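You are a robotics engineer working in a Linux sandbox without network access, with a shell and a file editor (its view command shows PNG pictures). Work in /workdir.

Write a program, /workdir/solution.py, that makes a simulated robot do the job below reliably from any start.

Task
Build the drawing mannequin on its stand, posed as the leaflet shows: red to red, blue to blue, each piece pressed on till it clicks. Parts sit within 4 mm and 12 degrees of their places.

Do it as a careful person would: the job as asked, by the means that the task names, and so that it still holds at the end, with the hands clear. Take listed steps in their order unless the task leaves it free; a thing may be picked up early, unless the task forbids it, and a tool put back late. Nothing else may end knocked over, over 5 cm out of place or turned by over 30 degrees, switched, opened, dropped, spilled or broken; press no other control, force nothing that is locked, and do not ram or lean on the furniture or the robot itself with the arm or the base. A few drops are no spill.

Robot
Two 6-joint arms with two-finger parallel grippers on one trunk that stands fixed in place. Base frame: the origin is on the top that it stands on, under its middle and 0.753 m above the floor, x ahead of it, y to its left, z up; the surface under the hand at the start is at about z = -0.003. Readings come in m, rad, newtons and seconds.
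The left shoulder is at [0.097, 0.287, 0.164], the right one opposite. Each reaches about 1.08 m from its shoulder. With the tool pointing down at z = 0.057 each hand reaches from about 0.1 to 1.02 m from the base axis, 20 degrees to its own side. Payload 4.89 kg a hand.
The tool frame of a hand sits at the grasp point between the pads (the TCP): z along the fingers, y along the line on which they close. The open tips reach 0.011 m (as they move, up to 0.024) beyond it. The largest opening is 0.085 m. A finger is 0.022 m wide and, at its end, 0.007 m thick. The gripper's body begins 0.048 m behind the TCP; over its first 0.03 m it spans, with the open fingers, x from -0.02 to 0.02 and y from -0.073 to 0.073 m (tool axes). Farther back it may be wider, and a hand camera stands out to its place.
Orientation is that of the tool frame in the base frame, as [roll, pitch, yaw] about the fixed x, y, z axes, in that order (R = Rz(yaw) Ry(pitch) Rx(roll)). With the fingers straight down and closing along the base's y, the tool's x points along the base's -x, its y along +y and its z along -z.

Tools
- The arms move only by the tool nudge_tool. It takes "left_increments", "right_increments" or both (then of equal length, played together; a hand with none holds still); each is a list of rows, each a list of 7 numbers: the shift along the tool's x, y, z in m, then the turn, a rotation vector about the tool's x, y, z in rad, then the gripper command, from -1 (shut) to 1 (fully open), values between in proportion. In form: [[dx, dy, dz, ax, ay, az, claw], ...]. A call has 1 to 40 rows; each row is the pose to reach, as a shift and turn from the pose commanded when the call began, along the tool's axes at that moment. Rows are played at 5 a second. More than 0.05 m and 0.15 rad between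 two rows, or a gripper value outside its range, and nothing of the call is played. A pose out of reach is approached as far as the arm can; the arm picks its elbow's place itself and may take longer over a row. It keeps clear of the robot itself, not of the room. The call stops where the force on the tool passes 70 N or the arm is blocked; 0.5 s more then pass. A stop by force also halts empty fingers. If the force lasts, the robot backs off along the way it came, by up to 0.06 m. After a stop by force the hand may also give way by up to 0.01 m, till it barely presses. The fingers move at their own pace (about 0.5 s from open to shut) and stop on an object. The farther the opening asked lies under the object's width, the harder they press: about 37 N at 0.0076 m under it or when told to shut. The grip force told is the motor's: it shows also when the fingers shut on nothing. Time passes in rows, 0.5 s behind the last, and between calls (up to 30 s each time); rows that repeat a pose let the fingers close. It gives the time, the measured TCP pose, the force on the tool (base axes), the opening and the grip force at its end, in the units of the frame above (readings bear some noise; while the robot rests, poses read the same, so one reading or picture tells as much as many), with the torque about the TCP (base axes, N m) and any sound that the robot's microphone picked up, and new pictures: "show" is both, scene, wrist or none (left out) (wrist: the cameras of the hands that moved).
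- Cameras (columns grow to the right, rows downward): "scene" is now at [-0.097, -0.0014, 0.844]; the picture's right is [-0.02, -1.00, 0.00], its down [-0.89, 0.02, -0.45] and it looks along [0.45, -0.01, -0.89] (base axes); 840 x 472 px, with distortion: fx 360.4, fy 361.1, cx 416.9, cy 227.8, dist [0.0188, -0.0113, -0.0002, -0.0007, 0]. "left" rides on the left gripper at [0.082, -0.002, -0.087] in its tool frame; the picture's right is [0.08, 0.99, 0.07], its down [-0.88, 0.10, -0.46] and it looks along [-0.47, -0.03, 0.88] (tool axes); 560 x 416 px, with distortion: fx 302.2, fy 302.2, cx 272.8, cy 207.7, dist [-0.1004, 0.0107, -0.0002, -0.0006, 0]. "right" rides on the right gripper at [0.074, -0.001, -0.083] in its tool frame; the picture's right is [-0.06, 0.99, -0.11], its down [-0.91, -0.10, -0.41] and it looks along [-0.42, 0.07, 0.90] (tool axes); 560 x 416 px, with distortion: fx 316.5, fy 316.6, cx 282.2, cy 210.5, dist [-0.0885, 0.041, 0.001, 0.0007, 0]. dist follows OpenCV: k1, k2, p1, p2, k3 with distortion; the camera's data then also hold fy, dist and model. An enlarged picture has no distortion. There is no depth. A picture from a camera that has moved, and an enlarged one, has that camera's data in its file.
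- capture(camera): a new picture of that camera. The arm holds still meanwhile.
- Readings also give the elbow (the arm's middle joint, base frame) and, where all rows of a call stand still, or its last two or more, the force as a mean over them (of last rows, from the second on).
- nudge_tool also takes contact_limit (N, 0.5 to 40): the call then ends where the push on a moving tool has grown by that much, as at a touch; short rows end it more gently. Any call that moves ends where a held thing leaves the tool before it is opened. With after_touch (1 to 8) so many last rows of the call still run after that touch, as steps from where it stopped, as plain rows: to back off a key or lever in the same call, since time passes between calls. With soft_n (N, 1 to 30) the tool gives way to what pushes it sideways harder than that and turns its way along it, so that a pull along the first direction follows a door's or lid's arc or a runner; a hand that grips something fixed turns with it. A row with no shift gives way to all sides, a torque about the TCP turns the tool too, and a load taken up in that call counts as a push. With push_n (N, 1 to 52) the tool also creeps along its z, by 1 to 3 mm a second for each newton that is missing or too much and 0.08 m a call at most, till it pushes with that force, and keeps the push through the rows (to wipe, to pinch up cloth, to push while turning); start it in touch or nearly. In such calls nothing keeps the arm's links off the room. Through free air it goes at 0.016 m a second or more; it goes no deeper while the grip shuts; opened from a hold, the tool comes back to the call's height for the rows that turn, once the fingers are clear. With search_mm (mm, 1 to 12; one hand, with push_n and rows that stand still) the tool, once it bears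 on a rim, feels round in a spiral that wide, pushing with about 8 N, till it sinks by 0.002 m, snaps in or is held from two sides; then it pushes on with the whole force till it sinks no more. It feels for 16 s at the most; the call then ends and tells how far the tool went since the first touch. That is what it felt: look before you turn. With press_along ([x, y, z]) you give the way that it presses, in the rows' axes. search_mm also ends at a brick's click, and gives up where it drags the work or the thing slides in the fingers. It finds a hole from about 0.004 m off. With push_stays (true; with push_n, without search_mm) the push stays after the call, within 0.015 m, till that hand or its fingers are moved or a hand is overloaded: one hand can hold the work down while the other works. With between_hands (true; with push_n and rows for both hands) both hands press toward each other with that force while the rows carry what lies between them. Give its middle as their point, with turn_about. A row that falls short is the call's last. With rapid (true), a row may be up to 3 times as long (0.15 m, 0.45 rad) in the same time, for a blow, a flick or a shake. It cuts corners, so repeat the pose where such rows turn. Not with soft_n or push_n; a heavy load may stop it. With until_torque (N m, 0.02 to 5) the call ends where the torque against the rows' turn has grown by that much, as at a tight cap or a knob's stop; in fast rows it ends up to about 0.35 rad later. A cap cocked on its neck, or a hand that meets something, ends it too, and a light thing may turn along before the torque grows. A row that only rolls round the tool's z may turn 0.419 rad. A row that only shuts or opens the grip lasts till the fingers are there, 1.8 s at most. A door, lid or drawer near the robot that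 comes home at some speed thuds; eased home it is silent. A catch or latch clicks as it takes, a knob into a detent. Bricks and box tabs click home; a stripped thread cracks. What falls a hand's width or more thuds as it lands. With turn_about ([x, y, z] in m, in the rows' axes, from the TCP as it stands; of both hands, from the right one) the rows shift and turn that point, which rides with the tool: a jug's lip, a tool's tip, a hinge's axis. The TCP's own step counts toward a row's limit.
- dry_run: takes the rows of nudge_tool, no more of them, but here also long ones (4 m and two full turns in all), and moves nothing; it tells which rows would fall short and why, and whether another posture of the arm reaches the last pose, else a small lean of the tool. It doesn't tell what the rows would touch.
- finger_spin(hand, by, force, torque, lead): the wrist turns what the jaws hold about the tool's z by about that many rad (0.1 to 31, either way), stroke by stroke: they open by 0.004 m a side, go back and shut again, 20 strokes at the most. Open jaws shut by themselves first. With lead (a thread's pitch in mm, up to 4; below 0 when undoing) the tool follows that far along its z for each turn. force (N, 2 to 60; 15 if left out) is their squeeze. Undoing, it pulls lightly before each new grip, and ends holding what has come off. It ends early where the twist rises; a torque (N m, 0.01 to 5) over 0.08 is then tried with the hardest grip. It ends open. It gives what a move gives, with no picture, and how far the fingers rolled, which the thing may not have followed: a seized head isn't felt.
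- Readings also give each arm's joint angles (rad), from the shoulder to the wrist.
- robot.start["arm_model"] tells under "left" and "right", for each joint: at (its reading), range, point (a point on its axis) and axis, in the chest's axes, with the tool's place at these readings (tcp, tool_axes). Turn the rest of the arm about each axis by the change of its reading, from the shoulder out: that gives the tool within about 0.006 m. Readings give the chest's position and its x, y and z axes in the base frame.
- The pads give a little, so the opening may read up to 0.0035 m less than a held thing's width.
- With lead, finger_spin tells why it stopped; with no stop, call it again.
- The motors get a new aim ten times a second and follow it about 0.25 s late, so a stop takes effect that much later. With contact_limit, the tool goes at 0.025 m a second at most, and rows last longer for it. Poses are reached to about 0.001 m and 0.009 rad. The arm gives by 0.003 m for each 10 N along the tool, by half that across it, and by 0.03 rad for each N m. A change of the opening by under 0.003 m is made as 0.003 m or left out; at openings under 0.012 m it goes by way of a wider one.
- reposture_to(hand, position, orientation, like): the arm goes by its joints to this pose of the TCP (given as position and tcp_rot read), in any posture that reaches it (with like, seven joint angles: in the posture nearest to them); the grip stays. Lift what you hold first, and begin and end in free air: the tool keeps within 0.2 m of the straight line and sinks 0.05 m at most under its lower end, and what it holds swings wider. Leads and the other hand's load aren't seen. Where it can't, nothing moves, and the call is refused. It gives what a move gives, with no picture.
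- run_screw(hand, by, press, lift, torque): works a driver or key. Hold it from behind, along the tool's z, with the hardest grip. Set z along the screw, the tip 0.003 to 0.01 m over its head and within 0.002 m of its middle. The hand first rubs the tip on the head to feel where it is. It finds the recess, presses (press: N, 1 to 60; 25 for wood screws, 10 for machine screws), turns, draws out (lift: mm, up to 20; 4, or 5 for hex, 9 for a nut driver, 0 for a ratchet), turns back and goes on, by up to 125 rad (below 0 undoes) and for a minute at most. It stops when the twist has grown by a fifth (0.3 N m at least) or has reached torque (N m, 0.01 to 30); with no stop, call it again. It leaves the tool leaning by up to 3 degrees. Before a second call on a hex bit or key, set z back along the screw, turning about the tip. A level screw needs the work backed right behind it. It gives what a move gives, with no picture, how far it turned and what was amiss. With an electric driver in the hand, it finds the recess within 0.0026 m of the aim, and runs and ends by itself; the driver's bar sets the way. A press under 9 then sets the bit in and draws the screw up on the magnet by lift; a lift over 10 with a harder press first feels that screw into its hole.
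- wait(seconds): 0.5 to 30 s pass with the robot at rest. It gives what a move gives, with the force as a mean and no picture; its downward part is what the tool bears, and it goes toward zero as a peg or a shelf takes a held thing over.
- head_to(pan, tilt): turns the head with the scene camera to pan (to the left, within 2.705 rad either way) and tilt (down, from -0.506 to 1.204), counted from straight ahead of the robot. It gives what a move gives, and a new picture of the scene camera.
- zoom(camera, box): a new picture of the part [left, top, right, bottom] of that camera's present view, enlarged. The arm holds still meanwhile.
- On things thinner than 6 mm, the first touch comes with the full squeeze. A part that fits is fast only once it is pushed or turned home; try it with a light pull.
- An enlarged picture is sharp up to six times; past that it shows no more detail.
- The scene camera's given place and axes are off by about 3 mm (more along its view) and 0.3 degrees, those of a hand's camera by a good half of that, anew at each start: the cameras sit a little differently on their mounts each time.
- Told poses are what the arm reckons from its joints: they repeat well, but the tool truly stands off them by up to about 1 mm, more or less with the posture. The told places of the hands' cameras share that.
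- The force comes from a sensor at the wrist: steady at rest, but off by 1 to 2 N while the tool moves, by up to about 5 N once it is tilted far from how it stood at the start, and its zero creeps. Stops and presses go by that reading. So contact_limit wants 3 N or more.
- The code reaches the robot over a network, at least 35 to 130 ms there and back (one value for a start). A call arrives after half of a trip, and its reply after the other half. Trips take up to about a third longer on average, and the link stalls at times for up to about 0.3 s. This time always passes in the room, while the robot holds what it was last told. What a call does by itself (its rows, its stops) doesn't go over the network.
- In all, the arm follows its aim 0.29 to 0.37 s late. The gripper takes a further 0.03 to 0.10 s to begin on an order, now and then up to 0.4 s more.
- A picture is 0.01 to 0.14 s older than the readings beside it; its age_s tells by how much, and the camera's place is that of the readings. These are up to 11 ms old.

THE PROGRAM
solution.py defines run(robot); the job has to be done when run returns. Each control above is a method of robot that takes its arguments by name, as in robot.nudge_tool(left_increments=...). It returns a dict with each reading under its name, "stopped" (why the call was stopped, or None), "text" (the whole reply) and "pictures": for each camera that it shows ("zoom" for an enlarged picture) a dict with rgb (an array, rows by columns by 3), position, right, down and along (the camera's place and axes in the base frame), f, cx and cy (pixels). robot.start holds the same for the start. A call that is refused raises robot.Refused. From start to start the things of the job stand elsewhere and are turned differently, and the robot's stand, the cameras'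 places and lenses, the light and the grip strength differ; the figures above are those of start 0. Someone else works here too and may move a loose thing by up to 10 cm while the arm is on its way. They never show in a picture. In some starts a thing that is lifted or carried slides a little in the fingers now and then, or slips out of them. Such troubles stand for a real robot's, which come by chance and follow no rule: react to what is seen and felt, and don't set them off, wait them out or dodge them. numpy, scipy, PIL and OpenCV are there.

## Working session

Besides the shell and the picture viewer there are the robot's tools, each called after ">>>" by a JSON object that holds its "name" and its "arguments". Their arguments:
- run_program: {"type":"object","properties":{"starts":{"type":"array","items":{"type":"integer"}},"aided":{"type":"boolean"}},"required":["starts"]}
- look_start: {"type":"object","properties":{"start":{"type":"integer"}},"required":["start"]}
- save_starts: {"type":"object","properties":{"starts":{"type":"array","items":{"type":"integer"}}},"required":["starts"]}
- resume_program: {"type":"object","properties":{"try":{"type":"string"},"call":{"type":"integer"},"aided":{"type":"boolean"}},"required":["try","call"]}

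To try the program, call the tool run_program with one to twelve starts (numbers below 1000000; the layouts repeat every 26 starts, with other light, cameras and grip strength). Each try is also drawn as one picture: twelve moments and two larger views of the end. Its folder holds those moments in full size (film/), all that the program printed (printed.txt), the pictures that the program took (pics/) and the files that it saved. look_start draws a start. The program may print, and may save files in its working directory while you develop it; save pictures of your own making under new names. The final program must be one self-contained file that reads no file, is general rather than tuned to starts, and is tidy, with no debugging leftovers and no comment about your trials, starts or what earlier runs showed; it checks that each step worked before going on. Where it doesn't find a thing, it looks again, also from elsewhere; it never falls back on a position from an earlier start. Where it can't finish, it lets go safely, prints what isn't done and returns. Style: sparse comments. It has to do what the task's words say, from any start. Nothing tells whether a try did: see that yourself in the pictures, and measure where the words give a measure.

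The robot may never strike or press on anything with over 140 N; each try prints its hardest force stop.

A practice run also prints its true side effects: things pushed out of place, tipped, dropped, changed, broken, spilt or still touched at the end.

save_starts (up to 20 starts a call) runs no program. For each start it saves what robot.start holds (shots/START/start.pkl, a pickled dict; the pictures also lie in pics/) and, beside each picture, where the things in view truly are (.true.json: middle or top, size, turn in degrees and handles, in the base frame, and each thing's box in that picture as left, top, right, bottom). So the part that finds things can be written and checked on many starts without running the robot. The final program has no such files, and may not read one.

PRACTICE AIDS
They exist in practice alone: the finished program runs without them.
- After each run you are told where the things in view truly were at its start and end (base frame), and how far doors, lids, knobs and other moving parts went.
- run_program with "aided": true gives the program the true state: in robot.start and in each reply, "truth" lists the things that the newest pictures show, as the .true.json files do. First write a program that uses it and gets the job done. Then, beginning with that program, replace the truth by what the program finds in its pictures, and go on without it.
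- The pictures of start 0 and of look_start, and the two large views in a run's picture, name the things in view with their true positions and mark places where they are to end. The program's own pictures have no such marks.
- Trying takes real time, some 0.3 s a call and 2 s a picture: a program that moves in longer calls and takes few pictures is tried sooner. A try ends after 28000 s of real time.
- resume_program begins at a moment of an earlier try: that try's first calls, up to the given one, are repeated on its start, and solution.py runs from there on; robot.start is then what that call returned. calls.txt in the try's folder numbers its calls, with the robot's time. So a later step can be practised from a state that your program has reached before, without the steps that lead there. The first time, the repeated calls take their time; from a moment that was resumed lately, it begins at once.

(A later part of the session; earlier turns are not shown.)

```bash
cd /workdir && ls -la . src dev runs | head -120 && wc -l src/*.py dev/*.py
```

```text
.:
total 80
drwxr-xr-x  8 agent agent  4096 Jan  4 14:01 .
drwxr-xr-x 22 root  root   4096 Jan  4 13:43 ..
drwxr-xr-x  2 agent agent  4096 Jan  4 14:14 dev
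drwxr-xr-x  2 agent agent  4096 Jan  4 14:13 pics
drwxr-xr-x 13 agent agent  4096 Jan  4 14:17 runs
drwxr-xr-x 31 agent agent  4096 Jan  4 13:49 shots
-rw-r--r--  1 agent agent 47525 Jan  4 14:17 solution.py
drwxr-xr-x  2 agent agent  4096 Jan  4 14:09 src
drwxr-xr-x  3 agent agent  4096 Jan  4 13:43 start0

dev:
total 72
drwxr-xr-x 2 agent agent 4096 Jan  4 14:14 .
drwxr-xr-x 8 agent agent 4096 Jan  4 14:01 ..
-rw-r--r-- 1 agent agent 1686 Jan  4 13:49 base0.py
-rw-r--r-- 1 agent agent  457 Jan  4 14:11 corr0.pkl
-rw-r--r-- 1 agent agent 1193 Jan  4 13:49 e1.py
-rw-r--r-- 1 agent agent  467 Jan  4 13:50 e2.py
-rw-r--r-- 1 agent agent  898 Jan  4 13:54 e3.py
-rw-r--r-- 1 agent agent 1404 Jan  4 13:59 e4.py
-rw-r--r-- 1 agent agent 1792 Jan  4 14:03 e5.py
-rw-r--r-- 1 agent agent 1169 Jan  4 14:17 e6.py
-rw-r--r-- 1 agent agent  738 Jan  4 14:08 lib.py
-rw-r--r-- 1 agent agent  543 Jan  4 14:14 mkx.py
-rw-r--r-- 1 agent agent  554 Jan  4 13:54 mont.py
-rw-r--r-- 1 agent agent 2582 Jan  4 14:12 partfit.py
-rw-r--r-- 1 agent agent 1808 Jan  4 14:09 shapefit.py
-rw-r--r-- 1 agent agent 1765 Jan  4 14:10 standfit.py
-rw-r--r-- 1 agent agent  832 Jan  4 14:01 tri.py
-rw-r--r-- 1 agent agent 3733 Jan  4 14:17 xcommon.py

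runs:
total 52
drwxr-xr-x 13 agent agent 4096 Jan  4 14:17 .
drwxr-xr-x  8 agent agent 4096 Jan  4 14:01 ..
drwxr-xr-x  3 agent agent 4096 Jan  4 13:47 002_start1
drwxr-xr-x  4 agent agent 4096 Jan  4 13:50 004_start0
drwxr-xr-x  4 agent agent 4096 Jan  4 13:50 005_start1
drwxr-xr-x  4 agent agent 4096 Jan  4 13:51 005_start2
drwxr-xr-x  4 agent agent 4096 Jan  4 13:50 005_start26
drwxr-xr-x  4 agent agent 4096 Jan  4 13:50 005_start3
drwxr-xr-x  4 agent agent 4096 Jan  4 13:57 006_start0
drwxr-xr-x  4 agent agent 4096 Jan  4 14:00 007_start0
drwxr-xr-x  4 agent agent 4096 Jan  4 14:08 008_start0
drwxr-xr-x  4 agent agent 4096 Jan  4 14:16 009_start0
drwxr-xr-x  4 agent agent 4096 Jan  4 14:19 010_start0

src:
total 56
drwxr-xr-x 2 agent agent  4096 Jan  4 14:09 .
drwxr-xr-x 8 agent agent  4096 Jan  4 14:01 ..
-rw-r--r-- 1 agent agent  2183 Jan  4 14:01 00_geometry.py
-rw-r--r-- 1 agent agent  2600 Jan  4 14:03 10_shapes.py
-rw-r--r-- 1 agent agent  3119 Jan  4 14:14 12_kit.py
-rw-r--r-- 1 agent agent  3048 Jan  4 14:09 14_shape.py
-rw-r--r-- 1 agent agent  9322 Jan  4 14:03 20_vision.py
-rw-r--r-- 1 agent agent  6640 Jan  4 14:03 30_body.py
-rw-r--r-- 1 agent agent 11972 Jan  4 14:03 40_rig.py
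   95 src/00_geometry.py
   53 src/10_shapes.py
   39 src/12_kit.py
   51 src/14_shape.py
  190 src/20_vision.py
  132 src/30_body.py
  253 src/40_rig.py
   35 dev/base0.py
   23 dev/e1.py
   13 dev/e2.py
   16 dev/e3.py
   22 dev/e4.py
   27 dev/e5.py
   25 dev/e6.py
   14 dev/lib.py
   10 dev/mkx.py
   10 dev/mont.py
   43 dev/partfit.py
   33 dev/shapefit.py
   36 dev/standfit.py
   15 dev/tri.py
   62 dev/xcommon.py
 1197 total
```

```bash
cd /workdir && cat src/00_geometry.py src/10_shapes.py src/12_kit.py src/14_shape.py
```

```text
"""Builds the drawing mannequin on its stand."""
import itertools

import cv2
import numpy as np
from scipy.optimize import least_squares
from scipy.spatial import ConvexHull
from scipy.spatial.transform import Rotation

MM = 0.001
X, Y, Z = np.eye(3)
HANDS = ('left', 'right')
OTHER = {'left': 'right', 'right': 'left'}


class Trouble(Exception):
    """A step did not work; the caller may try it another way."""


# ---------------------------------------------------------------- geometry

def norm(v):
    return np.linalg.norm(v, axis=-1)


def unit(v):
    v = np.asarray(v, float)
    return v / np.maximum(norm(v), 1e-12)[..., None]


def turn(vector):
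    return Rotation.from_rotvec(vector).as_matrix()


def turn_of(matrix):
    return Rotation.from_matrix(matrix).as_rotvec()


def turn_onto(a, b):
    axis = np.cross(a, b)
    if norm(axis) < 1e-9:
        axis = np.cross(a, X if abs(a[0]) < 0.9 else Y) * 1e-9
    return turn(unit(axis) * np.arctan2(norm(axis), np.dot(a, b)))


def frame(position=(0, 0, 0), axes=None):
    pose = np.eye(4)
    pose[:3, 3] = position
    if axes is not None:
        pose[:3, :3] = axes
    return pose


def inverse(pose):
    return frame(-pose[:3, :3].T @ pose[:3, 3], pose[:3, :3].T)


def apply(pose, points):
    return np.asarray(points) @ pose[:3, :3].T + pose[:3, 3]


def shifted(pose, shift):
    return frame(pose[:3, 3] + shift, pose[:3, :3])


def turned(pose, axes, about):
    return frame(about + axes @ (pose[:3, 3] - about), axes @ pose[:3, :3])


def between(a, b, share):
    way = turn_of(b[:3, :3] @ a[:3, :3].T)
    return frame(a[:3, 3] + share * (b[:3, 3] - a[:3, 3]), turn(way * share) @ a[:3, :3])


def apart(a, b):
    return norm(a[:3, 3] - b[:3, 3]), norm(turn_of(a[:3, :3].T @ b[:3, :3]))


def angle(a, b):
    return np.arccos(np.clip(np.dot(unit(a), unit(b)), -1, 1))


def heading(azimuth, elevation=0.0):
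    return np.array([np.cos(azimuth) * np.cos(elevation), np.sin(azimuth) * np.cos(elevation),
                     np.sin(elevation)])


def azimuth_of(v):
    return np.arctan2(v[1], v[0])


def corners(low, high):
    return np.array(list(itertools.product(*zip(low, high))), float)


# ---------------------------------------------------------------- shapes

def along_loop(loop, spacing):
    """Evenly spaced points on a closed polygon, and its direction at each."""
    steps = np.roll(loop, -1, 0) - loop
    ends = np.cumsum(norm(steps))
    at = np.arange(spacing / 2, ends[-1], spacing)
    side = np.searchsorted(ends, at)
    ways = unit(steps[side])
    return loop[side] + steps[side] - ways * (ends[side] - at)[:, None], ways


class Lump:
    """A convex piece of one colour."""

    def __init__(self, points, colour='wood'):
        self.points, self.colour = np.reshape(points, (-1, 3)), colour
        planes = ConvexHull(self.points).equations
        self.planes = planes[np.unique(planes[:, :3].round(2), axis=0, return_index=True)[1]]
        self.centre = (self.points.min(0) + self.points.max(0)) / 2
        self.radius = norm(self.points - self.centre).max()

    def crossed(self, start, ends, margin):
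        """Which of the segments from start to the ends meet this lump, grown by the margin."""
        ways = ends - start
        result = norm(np.cross(unit(ways), self.centre - start)) < self.radius + 2 * margin
        if result.any():
            rate = ways[result] @ self.planes[:, :3].T
            rate[np.abs(rate) < 1e-12] = 1e-12
            at = (margin - self.planes[:, :3] @ start - self.planes[:, 3]) / rate
            enter = np.where(rate < 0, at, 0).max(1)
            result[result] = np.maximum(enter, 0) < np.minimum(np.where(rate > 0, at, 1).min(1), 1)
        return result

    def distance(self, points):
        return (points @ self.planes[:, :3].T + self.planes[:, 3]).max(-1)

    def skin(self, spacing):
        low, high = self.points.min(0), self.points.max(0)
        grid = np.array(list(itertools.product(*(np.arange(a - spacing, b + spacing, spacing)
                                                 for a, b in zip(low, high)))))
        ways = grid[np.abs(self.distance(grid)) < 0.6 * spacing] - self.centre
        depth = -(self.planes[:, :3] @ self.centre + self.planes[:, 3])
        return self.centre + ways / np.maximum((ways @ self.planes[:, :3].T / depth).max(1), 1e-6)[:, None]


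def lathe(rings, at=(0, 0, 0), squareness=2.0, sides=32):
    """Points of rings (height, radius) or (height, half width, half depth) round an upright axis."""
    turns = np.linspace(0, 2 * np.pi, sides, endpoint=False)
    x, y = (np.sign(v) * np.abs(v) ** (2 / squareness) for v in (np.cos(turns), np.sin(turns)))
    return np.array([np.c_[ring[1] * x, ring[-1] * y, np.full(sides, ring[0])] for ring in rings]) + at


# Measures in mm. A part's origin is the mouth of its socket, z is up as it stands in the figure.
# Turned pieces are rings of (height, radius), oval ones of (height, half width, half depth).
KIT = {
    'peg': [(0, 2.9), (5.65, 2.9), (6.7, 1.95)],
    'stand': dict(turned=[[(-18.4, 56.2), (-17.3, 57.3), (-6.2, 57.35), (-2.66, 55.8), (0, 51.55)]],
                  pegs=[(-16.85, 0, 0), (16.85, 0, 0)], pad=(12.02, 0.82, -22.73)),
    'foot': dict(sole=[(9.75, 4.9), (8.73, 7.09), (6.09, 8.13), (-19.8, 9.7), (-30.26, 6.35), (-32.5, 3.04)],
                 edge=[(0, 3.3), (1.1, 0.85), (3.1, 0), (8.6, 0), (10.3, 0.76), (11.2, 2.8)],
                 painted=[[(11, 6.3), (12.3, 7.0), (14.2, 7.36), (16.75, 6.89), (18.2, 5.96)]], pegs=[(0, 0, 18.3)]),
    'shin': dict(turned=[[(0, 6.2), (2, 6.64), (10, 7.05)],
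                         [(9, 6.83), (24, 8.57), (29.88, 8.93), (35.72, 7.76), (37.28, 6.08)],
                         [(37, 5.9), (38.72, 7.23), (41.85, 7.92), (44.7, 7.23), (45.7, 6.2)]],
                 pegs=[(0, 0, 45.8)], ring=[(3.04, 6.87), (8.96, 7.03)]),
    'thigh': dict(turned=[[(0, 7.13), (2, 7.8), (26, 10.1), (32.53, 10.57), (38.59, 9.16), (40.15, 6.91)],
                          [(39.76, 6.65), (41.59, 8.06), (44.1, 8.51), (46.57, 7.6), (47.55, 6.4)]],
                  pegs=[(0, 0, 47.7)], ring=[(3.03, 8.03), (8.9, 8.47)]),
    'hip': dict(turned=[[(0, 23.72, 13.19), (2.37, 26.41, 14.46), (8.94, 26.89, 14.72), (17.88, 24.39, 13.29),
                         (23.76, 18.79, 10.38), (25.7, 5, 3)]],
                squareness=2.58, pegs=[(0, 0, 25.8)]),
    'waist': dict(turned=[[(0, 8.0), (2.8, 10.2), (7.9, 11.34), (12.9, 10.25), (15.85, 7.9)]], pegs=[(0, 0, 15.95)]),
    'chest': dict(turned=[[(0, 12.89, 8.8), (2.03, 14.23, 9.81), (18.1, 18.13, 12.55), (28.82, 20.4, 13.81),
                           (38.25, 17.12, 11.69), (41.45, 10.7, 6.85)]],
                  squareness=2.0, pegs=[(0, 0, 41.6)], shoulder=(30.6, 0, 28.74),
                  cup=[(-9.97, 2.85), (-7.43, 6.43), (-4.02, 8.06), (0, 8.35)],
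                  strut=[(16, -3.4, 21.2), (26, 3.4, 26.1)]),
    'neck': dict(turned=[[(0, 7.32), (2, 7.32), (4, 6.76)], [(3, 6.77), (13, 6.7), (13.95, 6.25)]],
                 pegs=[(0, 0, 14.05)]),
    'head': dict(turned=[[(0, 6.42), (3.02, 8.93), (10.03, 11.43), (18.05, 12.89), (24.89, 12.46), (30.78, 9.89),
                          (34.26, 5.43), (35.17, 1)]], pegs=[]),
    'arm': dict(turned=[[(0, 6.49), (2.41, 7.86), (5.66, 8.86), (10.76, 8.48), (14.79, 5.68), (16.22, 1)]],
                elbow=[(-14.9, 5.0), (-11.68, 6.98), (-7.27, 7.53), (-2.73, 7.0), (0, 5.82)],
                shaft=[(6, 4.7), (12.06, 6.83), (20.11, 7.18), (33.93, 6.07), (39, 4.35)], shaft_height=7.42,
                pegs=[(43.5, 0, 14.9)], ring=[(3, 8.0), (7, 8.8), (11, 8.3)]),
    'forearm': dict(turned=[[(0, 6.09), (2, 6.87), (10, 7.52), (24, 6.56), (32.86, 5.15), (35.12, 3.76)],
                            [(34.72, 4.03), (37.9, 5.85), (43.79, 7.17), (49.74, 6.51), (53.52, 3.98), (54.69, 1)]],
                    pegs=[], ring=[(3.05, 7.16), (8.96, 7.47)]),
}


class Shape:
    """A part as convex lumps, with its paint, its pegs and the seams that show on it."""

    def __init__(self, kind, colour, scale):
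        spec, size = KIT[kind], scale * MM
        self.kind, self.colour = kind, colour
        self.round = kind in ('shin', 'thigh', 'waist', 'neck', 'head', 'forearm')
        self.spacing = (2.0 if kind == 'stand' else 1.0) * MM
        self.pegs = np.reshape(spec['pegs'], (-1, 3))
        pieces = [(lathe(rings, squareness=spec.get('squareness', 2), sides=96 if kind == 'stand' else 32), 'wood')
                  for rings in spec.get('turned', [])]
        paint, seams = [], []
        if 'ring' in spec:
            band = lathe(spec['ring'])
            paint.append((band, colour))
            seams += [(loop, None) for loop in band if self.round]
        if kind == 'stand':
            radius, heel, toe = spec['pad']
            pad = lathe([(0, radius)], sides=46)[0] @ turn(Z * np.pi / 46).T
            pad[:, 1] += np.where(pad[:, 1] > 0, heel, toe)
            paint += [(pad + peg, side) for peg, side in zip(self.pegs, ('red', 'blue'))]
            seams += [(pad + peg, Z) for peg in self.pegs]
        elif kind == 'foot':
            sole = np.array([(x, y, 0) for y, x in spec['sole']] + [(-x, y, 0) for y, x in spec['sole'][::-1]])
            inward = unit(np.cross(np.roll(sole, -1, 0) - sole, Z))
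            inward = unit(inward + np.roll(inward, 1, 0))
            pieces.append((np.array([sole + inset * inward + height * Z for height, inset in spec['edge']]), 'wood'))
            pieces.append((lathe(spec['painted'][0]), colour))
        elif kind == 'hip':
            paint += [(pieces[0][0][:, np.arange(-3, 4) + k], side) for k, side in ((16, 'red'), (0, 'blue'))]
        elif kind == 'chest':
            for flip, side in (([-1, 1, 1], 'red'), ([1, 1, 1], 'blue')):
                self.pegs = np.r_[self.pegs, [np.multiply(spec['shoulder'], flip)]]
                pieces += [(corners(*spec['strut']) * flip, 'wood'), (lathe(spec['cup'], self.pegs[-1]), side)]
        elif kind == 'arm':
            pieces.append((lathe(spec['shaft'])[..., ::-1] + spec['shaft_height'] * Z, 'wood'))
            pieces.append((lathe(spec['elbow'], self.pegs[0]), 'wood'))
        paint += [piece for piece in pieces if piece[1] != 'wood']
        pieces += [(lathe(KIT['peg'], peg, sides=16), 'metal') for peg in self.pegs]
        self.pegs = self.pegs * size
        self.lumps = [Lump(points * size, tone) for points, tone in pieces]
        self.paint = [(points.reshape(-1, 3) * size, tone) for points, tone in paint]
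        self.seams = []
        for loop, normal in seams:
            points, ways = along_loop(loop * size, self.spacing)
            self.seams.append((points, ways, unit(points * [1, 1, 0]) if normal is None else 0 * points + normal))
        self.points = np.concatenate([lump.points for lump in self.lumps])
        self.centre = (self.points.min(0) + self.points.max(0)) / 2
        self.radius = norm(self.points - self.centre).max()
```

```bash
cd /workdir && cat src/20_vision.py src/30_body.py
```

```text
# ---------------------------------------------------------------- vision

def ramp(value, low, high):
    return np.clip((value - low) / (high - low), 0, 1)


def camera_pose(picture):
    axes = np.c_[picture['right'], picture['down'], picture['along']]
    return frame(picture['position'], Rotation.from_matrix(axes).as_matrix())


class View:
    """A picture with its camera's pose and lens."""

    def __init__(self, picture, correction=np.eye(4), white=(1, 1, 1)):
        self.rgb = np.asarray(picture['rgb'], np.uint8)
        self.told = camera_pose(picture)
        self.pose = self.told @ correction
        self.focal = np.array([picture['f'], picture.get('fy') or picture['f']], float)
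        self.centre = np.array([picture['cx'], picture['cy']], float)
        self.size = np.array(self.rgb.shape[1::-1])
        self.lens = None if picture.get('dist') is None else np.array(picture['dist'], float)
        self.white = np.array(white, np.float32)
        self.hands = []

    @property
    def eye(self):
        return self.pose[:3, 3]

    def project(self, points, pose=None):
        local = apply(inverse(self.pose if pose is None else pose), points)
        flat = local[..., :2] / np.maximum(local[..., 2:], 1e-3)
        if self.lens is not None:
            square = np.minimum((flat ** 2).sum(-1, keepdims=True), 2.5)
            flat = flat * (1 + self.lens[0] * square + self.lens[1] * square ** 2)
        return flat * self.focal + self.centre

    def rays(self, pixels):
        flat = (np.asarray(pixels, float) - self.centre) / self.focal
        if self.lens is not None:
            flat = cv2.undistortPoints(flat.reshape(-1, 1, 2), np.eye(3), self.lens).reshape(flat.shape)
        return unit(flat @ self.pose[:3, :2].T + self.pose[:3, 2])

    def on_level(self, pixels, height):
        rays = self.rays(pixels)
        return self.eye + rays * (height - self.eye[2]) / np.minimum(rays[..., 2:], -0.02)

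    def shows(self, pixels, border=0):
        return ((pixels >= border) & (pixels <= self.size - 1 - border)).all(-1)

    def pixels_per_metre(self, point):
        return self.focal[0] / max(apply(inverse(self.pose), point)[2], 0.02)

    def smooth(self):
        return cv2.GaussianBlur(self.rgb.astype(np.float32), (0, 0), 0.9)

    def tints(self, rgb):
        """How much each colour looks like wood, red paint and blue paint."""
        red, green, blue = np.moveaxis(np.log(rgb / self.white + 8), -1, 0)
        is_red = ramp(red - green, 0.5, 0.75)
        is_wood = ramp(red - blue, 0.22, 0.45) * (1 - is_red)
        return is_wood, is_red, ramp(blue - red, 0.55, 0.85)


def sample(image, pixels):
    pixels = np.asarray(pixels, np.float32)
    return cv2.remap(image, pixels[..., 0], pixels[..., 1], cv2.INTER_LINEAR, borderMode=cv2.BORDER_REPLICATE)


def hidden(eye, points, bodies, margin=0.0):
    """Which points lie behind or in the given (lumps, pose) bodies."""
    result = np.zeros(len(points), bool)
    for lumps, pose in bodies:
        back = inverse(pose)
        local_eye, local = apply(back, eye), apply(back, points)
        for lump in lumps:
            result |= lump.crossed(local_eye, local, margin)
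    return result


def outline(shape, pose, view, others=()):
    """Visible points on a shape's outline and seams: in its frame, in the picture, their normals, and
    whether they part wood or paint from the background."""
    eye = apply(inverse(pose), view.eye)
    found = []
    for lump in shape.lumps:
        flat = view.project(apply(pose, lump.points)).astype(np.float32)
        ring = lump.points[cv2.convexHull(flat, returnPoints=False)[:, 0]]
        points, ways = along_loop(ring, shape.spacing)
        behind = eye + 2 * (points - eye)
        keep, free = np.ones(len(points), bool), np.full(len(points), lump.colour != 'metal')
        for rest in shape.lumps:
            if rest is not lump:
                over = rest.crossed(eye, behind, 0.15 * MM)
                free &= ~over
                keep &= ~(over if rest.colour == lump.colour else rest.crossed(eye, points, 0.15 * MM))
        found.append((points[keep], ways[keep], free[keep]))
    for points, ways, normals in shape.seams:
        keep = (unit(eye - points) * normals).sum(1) > 0.2
        keep &= ~hidden(eye, points + 0.8 * MM * normals, [(shape.lumps, np.eye(4))], 0.3 * MM)
        found.append((points[keep], ways[keep], np.zeros(keep.sum(), bool)))
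    points, ways, free = (np.concatenate(column) for column in zip(*found))
    world = apply(pose, points)
    pixels = view.project(world)
    step = unit(view.project(apply(pose, points + 0.1 * MM * ways)) - pixels)
    keep = view.shows(pixels, 4) & ~hidden(view.eye, world, view.hands, 1.5 * MM)
    keep[keep] = ~hidden(view.eye, world[keep], others, 0.5 * MM)
    return points[keep], pixels[keep], np.c_[step[:, 1], -step[:, 0]][keep], free[keep]


class Edges:
    """The edges that a picture shows across a shape's expected outline."""

    def __init__(self, shape, pose, view, image, reach, others):
        self.view = view
        self.points, self.pixels, self.normals, free = outline(shape, pose, view, others)
        self.scale = view.pixels_per_metre(apply(pose, shape.centre))
        self.offsets = self.strength = np.zeros((0, 1))
        if not len(self.points):
            return
        count = int(max(reach * self.scale, 3)) + 4
        steps = np.arange(-count, count + 1.0)
        line = self.pixels[:, None] + steps[:, None] * self.normals[:, None]
        beside = 1.5 * self.normals[:, None, ::-1] * [1, -1]
        colours = sum(sample(image, line + k * beside) for k in (-1, 0, 1)) / 3
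        change = colours[:, 2:] - colours[:, :-2]
        grey = change.mean(-1)
        slope = np.hypot(grey, 1.5 * norm(change - grey[..., None]))
        before, here, after = slope[:, 1:-3], slope[:, 2:-2], slope[:, 3:-1]
        peak = (here >= before) & (here > after)
        self.offsets = steps[3:-3] + peak * 0.5 * (after - before) / np.maximum(2 * here - before - after, 1e-6)
        contrast = (here / (3 + 0.04 * colours[:, 3:-3].mean(-1))) ** 2
        tinted = np.minimum(sum(view.tints(colours)), 1)
        fitting = (0.25 + 0.75 * tinted[:, :-6]) * (1 - 0.6 * tinted[:, 6:])
        self.seen = peak * contrast / (1 + contrast)
        self.strength = self.seen * np.where(free[:, None], fitting, 0.6)

    def pull(self, expected, spread):
        """Where each point's edge most likely is, in pixels along its normal, and how sure that is."""
        spread = max(spread * self.scale, 0.8)
        weights = self.strength * np.exp(-0.5 * ((self.offsets - expected[:, None]) / spread) ** 2)
        sharp = weights ** 2 + 1e-20
        best = weights.max(1)
        return (sharp * self.offsets).sum(1) / sharp.sum(1), best / (best + 0.2)

    def motion(self, pose, about):
        """Pixels along the normals for each metre of shift and each radian of turn about a point."""
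        world = apply(pose, self.points)
        moved = self.view.project(world[:, None] + 1e-5 * np.eye(3)) - self.view.project(world)[:, None]
        by_shift = (moved * self.normals[:, None]).sum(-1) / 1e-5
        return np.c_[by_shift, np.cross(world - about, by_shift)]

    def support(self):
        if not len(self.points):
            return np.zeros(0, bool)
        return ((np.abs(self.offsets) < max(0.25 * MM * self.scale, 1.0)) & (self.seen > 0.4)).any(1)


class Fit:
    """Moves a shape till its outline lies on the edges in the views."""

    def __init__(self, shape, pose, views, spread=2 * MM, shift=5 * MM, tilt=0.2, spin=0.2, others=()):
        images = [view.smooth() for view in views]
        start, axis = pose, np.outer(pose[:3, 2], pose[:3, 2])
        belief = np.zeros((6, 6))
        belief[:3, :3] = np.diag(1 / (np.ones(3) * shift) ** 2)
        belief[3:, 3:] = (np.eye(3) - axis) / tilt ** 2 + axis / (0.003 if shape.round else spin) ** 2
        rounds = max(int(np.log(spread / (0.15 * MM)) / 0.45), 0) + 2
        for spread in np.geomspace(spread, 0.15 * MM, rounds):
            self.edges = [Edges(shape, pose, v, image, 3 * spread, others) for v, image in zip(views, images)]
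            about = apply(pose, shape.centre)
            motions = [edges.motion(pose, about) for edges in self.edges]
            gone = np.r_[about - apply(start, shape.centre), turn_of(pose[:3, :3] @ start[:3, :3].T)]
            step = np.zeros(6)
            for _ in range(4):
                left, right = belief.copy(), -belief @ gone
                for edges, motion in zip(self.edges, motions):
                    offset, weight = edges.pull(motion @ step, spread)
                    weight = weight / max(1.5, spread * edges.scale) ** 2
                    left += motion.T @ (motion * weight[:, None])
                    right += motion.T @ (offset * weight)
                step = np.linalg.solve(left, right)
            pose = shifted(turned(pose, turn(step[3:]), about), step[:3])
        self.edges = [Edges(shape, pose, v, image, 0.5 * MM, others) for v, image in zip(views, images)]
        support = np.concatenate([edges.support() for edges in self.edges])
        self.pose, self.count = pose, len(support)
        self.support = support.sum() / max(len(support), 20)
        self.doubt = np.linalg.inv(left)


# ---------------------------------------------------------------- the robot's body

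SHOULDER = np.array([0.06, -0.42, 0.164])
UPPER_ARM, LOWER_ARM, WRIST_SIDE, WRIST_AHEAD, HAND_LENGTH = 0.425, 0.392, 0.134, 0.1, 0.242
MIRROR = {'right': np.array([1.0, 1, 1]), 'left': np.array([1.0, -1, 1])}
JOINT_LOW = np.array([-1.6, -1.5, 0.25, -1.05, 0.35, -2.95])
JOINT_HIGH = np.array([2.2, 1.85, 2.72, 4.65, 2.79, 2.95])
FULL_OPENING = 0.085
PAD_HALF_WIDTH = 0.011


def skeleton(q):
    """Joint places and axes of a right arm for rows of joint angles."""
    q = np.atleast_2d(q).T[..., None]
    out = np.cos(q[0]) * X + np.sin(q[0]) * Y
    side = np.cos(q[0]) * Y - np.sin(q[0]) * X
    elbow = SHOULDER + UPPER_ARM * (np.sin(q[1]) * out + np.cos(q[1]) * Z)
    wrist = elbow + LOWER_ARM * (np.sin(q[1] + q[2]) * out + np.cos(q[1] + q[2]) * Z)
    pitch = q[1] + q[2] - q[3]
    ahead = np.cos(pitch) * out - np.sin(pitch) * Z
    up = np.sin(pitch) * out + np.cos(pitch) * Z
    across = np.sin(q[4]) * side + np.cos(q[4]) * up
    z = np.cos(q[4]) * side - np.sin(q[4]) * up
    x = np.sin(q[5]) * across - np.cos(q[5]) * ahead
    y = np.cos(q[5]) * across + np.sin(q[5]) * ahead
    tcp = wrist + WRIST_SIDE * side + WRIST_AHEAD * ahead + HAND_LENGTH * z
    return side, elbow, wrist, ahead, tcp, np.stack([x, y, z], -1)


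def tool_poses(hand, q):
    tcp, axes = skeleton(q)[4:]
    poses = np.tile(np.eye(4), (len(tcp), 1, 1))
    poses[:, :3, :3] = axes * np.outer(MIRROR[hand], MIRROR[hand])
    poses[:, :3, 3] = tcp * MIRROR[hand]
    return poses


def joint_angles(hand, poses):
    """Joint angles for tool poses, and by how much they stay inside the joints' ranges."""
    poses = np.reshape(poses, (-1, 4, 4))
    axes = poses[:, :3, :3] * np.outer(MIRROR[hand], MIRROR[hand])
    x, y, z = axes.transpose(2, 0, 1)
    centre = poses[:, :3, 3] * MIRROR[hand] - HAND_LENGTH * z - SHOULDER
    sine = WRIST_SIDE / norm(centre[:, :2])
    q0 = np.arctan2(centre[:, 1], centre[:, 0]) - np.arcsin(np.minimum(sine, 1))
    out = np.c_[np.cos(q0), np.sin(q0), 0 * q0]
    side = np.cross(Z, out)
    q4 = np.arccos(np.clip((z * side).sum(1), -1, 1))
    pitch = np.arctan2(-(z * out).sum(1), -z[:, 2])
    ahead = np.cos(pitch)[:, None] * out - np.sin(pitch)[:, None] * Z
    q5 = np.arctan2((y * ahead).sum(1), -(x * ahead).sum(1))
    wrist = centre - WRIST_AHEAD * ahead
    reach, rise = (wrist * out).sum(1), wrist[:, 2]
    cosine = (reach ** 2 + rise ** 2 - UPPER_ARM ** 2 - LOWER_ARM ** 2) / (2 * UPPER_ARM * LOWER_ARM)
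    q2 = np.arccos(np.clip(cosine, -1, 1))
    q1 = np.arctan2(reach, rise) - np.arctan2(LOWER_ARM * np.sin(q2), UPPER_ARM + LOWER_ARM * np.cos(q2))
    q = np.c_[q0, q1, q2, q1 + q2 - pitch, q4, q5]
    room = np.minimum(q - JOINT_LOW, JOINT_HIGH - q).min(1)
    return q, np.minimum(room, 0.8 - sine)


def tip_reach(opening):
    """How far the finger tips stand beyond the TCP."""
    return np.sqrt(0.0575 ** 2 - (opening / 2 - 0.0055) ** 2) - 0.033


def hand_boxes(opening):
    """The gripper as boxes (low and high corner) in the tool frame; the pads come first."""
    half, tip = opening / 2 / MM, tip_reach(opening) / MM
    knuckle = min(half + 60, 76)
    finger = [((-11, half, tip - 38), (11, half + 7.5, tip)),
              ((-8, half + 7, tip - 38), (8, half + 13.5, tip - 6)),
              ((-14, half + 1, tip - 54), (14, half + 20, tip - 37)),
              ((-14, half + 1, tip - 62), (14, half + 37, tip - 44)),
              ((-20, half / 2, tip - 78), (20, min(half + 46, 76), tip - 60))]
    boxes = []
    for (x0, y0, z0), (x1, y1, z1) in finger:
        boxes += [((x0, y0, z0), (x1, y1, z1)), ((x0, -y1, z0), (x1, -y0, z1))]
    boxes += [((-20, -knuckle, -98), (20, knuckle, -48)), ((-38, -42, -150), (38, 42, -94)),
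              ((-58, -17, -123), (-33, 17, -81)), ((35, -8, -128), (75, 8, -100)),
              ((58, -20, -124), (108, 20, -74))]
    return np.array(boxes) * MM


def hand_balls(opening):
    half, tip = opening / 2 / MM, tip_reach(opening) / MM
    balls = [(0, 0, z, 46) for z in (-272, -232, -192, -152, -115)]
    balls += [(0, 0, -72, 34), (-45, 0, -102, 28), (83, 0, -100, 28), (52, 0, -116, 16)]
    for sign in (-1, 1):
        balls += [(0, sign * (half + 4), tip - 9, 14), (0, sign * (half + 6), tip - 28, 16),
                  (0, sign * (half + 17), tip - 53, 24), (0, sign * min(half + 38, 56), -70, 29)]
    return np.array(balls) * MM


def arm_balls(hand, q, in_tool):
    """Centres and radii of balls that cover the arm's links and those given in the tool frame."""
    side, elbow, wrist, ahead, tcp, axes = skeleton(q)
    shoulder = SHOULDER + 0 * side
    links = [(shoulder + 0.06 * side, shoulder + 0.163 * side, 4, 0.069),
             (shoulder + 0.138 * side, elbow + 0.138 * side, 10, 0.056),
             (elbow + 0.16 * side, elbow + 0.01 * side, 4, 0.07),
             (elbow + 0.007 * side, wrist + 0.007 * side, 10, 0.048),
             (wrist - 0.015 * side, wrist + 0.1 * side, 4, 0.048),
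             (wrist + WRIST_SIDE * side - 0.03 * ahead, wrist + WRIST_SIDE * side + 0.06 * ahead, 3, 0.047)]
    centres = [np.linspace(a, b, count, axis=1) for a, b, count, _ in links]
    centres.append(tcp[:, None] + in_tool[:, :3] @ axes.transpose(0, 2, 1))
    radii = [np.full(count, radius) for _, _, count, radius in links] + [in_tool[:, 3]]
    return np.concatenate(centres, 1) * MIRROR[hand], np.concatenate(radii)


UPPER_BALLS, LOWER_BALLS, WRIST_BALLS, HAND_BALLS = slice(0, 14), slice(18, 29), slice(28, None), slice(38, None)
FIXED_BALLS = np.array([(0.06, y, z, 0.078) for y in (-0.42, 0.42) for z in (0.02, 0.07, 0.12, 0.18)]
                       + [(0, 0, 0.005, 0.058), (0, 0, 0.045, 0.056), (0, 0, 0.09, 0.045), (-0.05, 0, 0.1, 0.045)]
                       + [(x, y, 0.088, 0.024) for x in (0.035, 0.06) for y in (-0.012, 0.012)]
                       + [(0, 0, z, 0.032) for z in np.arange(0.13, 0.5, 0.035)]
                       + [(-0.05, 0, z, 0.08) for z in (0.55, 0.65, 0.75, 0.85)])


def ball_gaps(centres, radii, others, other_radii):
    """The least gap for each row of balls to a set of balls, or to each row of other balls."""
    square = (centres ** 2).sum(-1)[..., None] + (others ** 2).sum(-1)[..., None, :]
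    square -= 2 * centres @ np.swapaxes(others, -1, -2)
    return (np.sqrt(np.maximum(square, 0)) - radii[:, None] - other_radii).min((1, 2))


def box_gap(points, boxes):
    if not len(points):
        return np.inf
    over = np.maximum(boxes[:, None, 0] - points, points - boxes[:, None, 1])
    return (norm(np.maximum(over, 0)) + np.minimum(over.max(-1), 0)).min()
```

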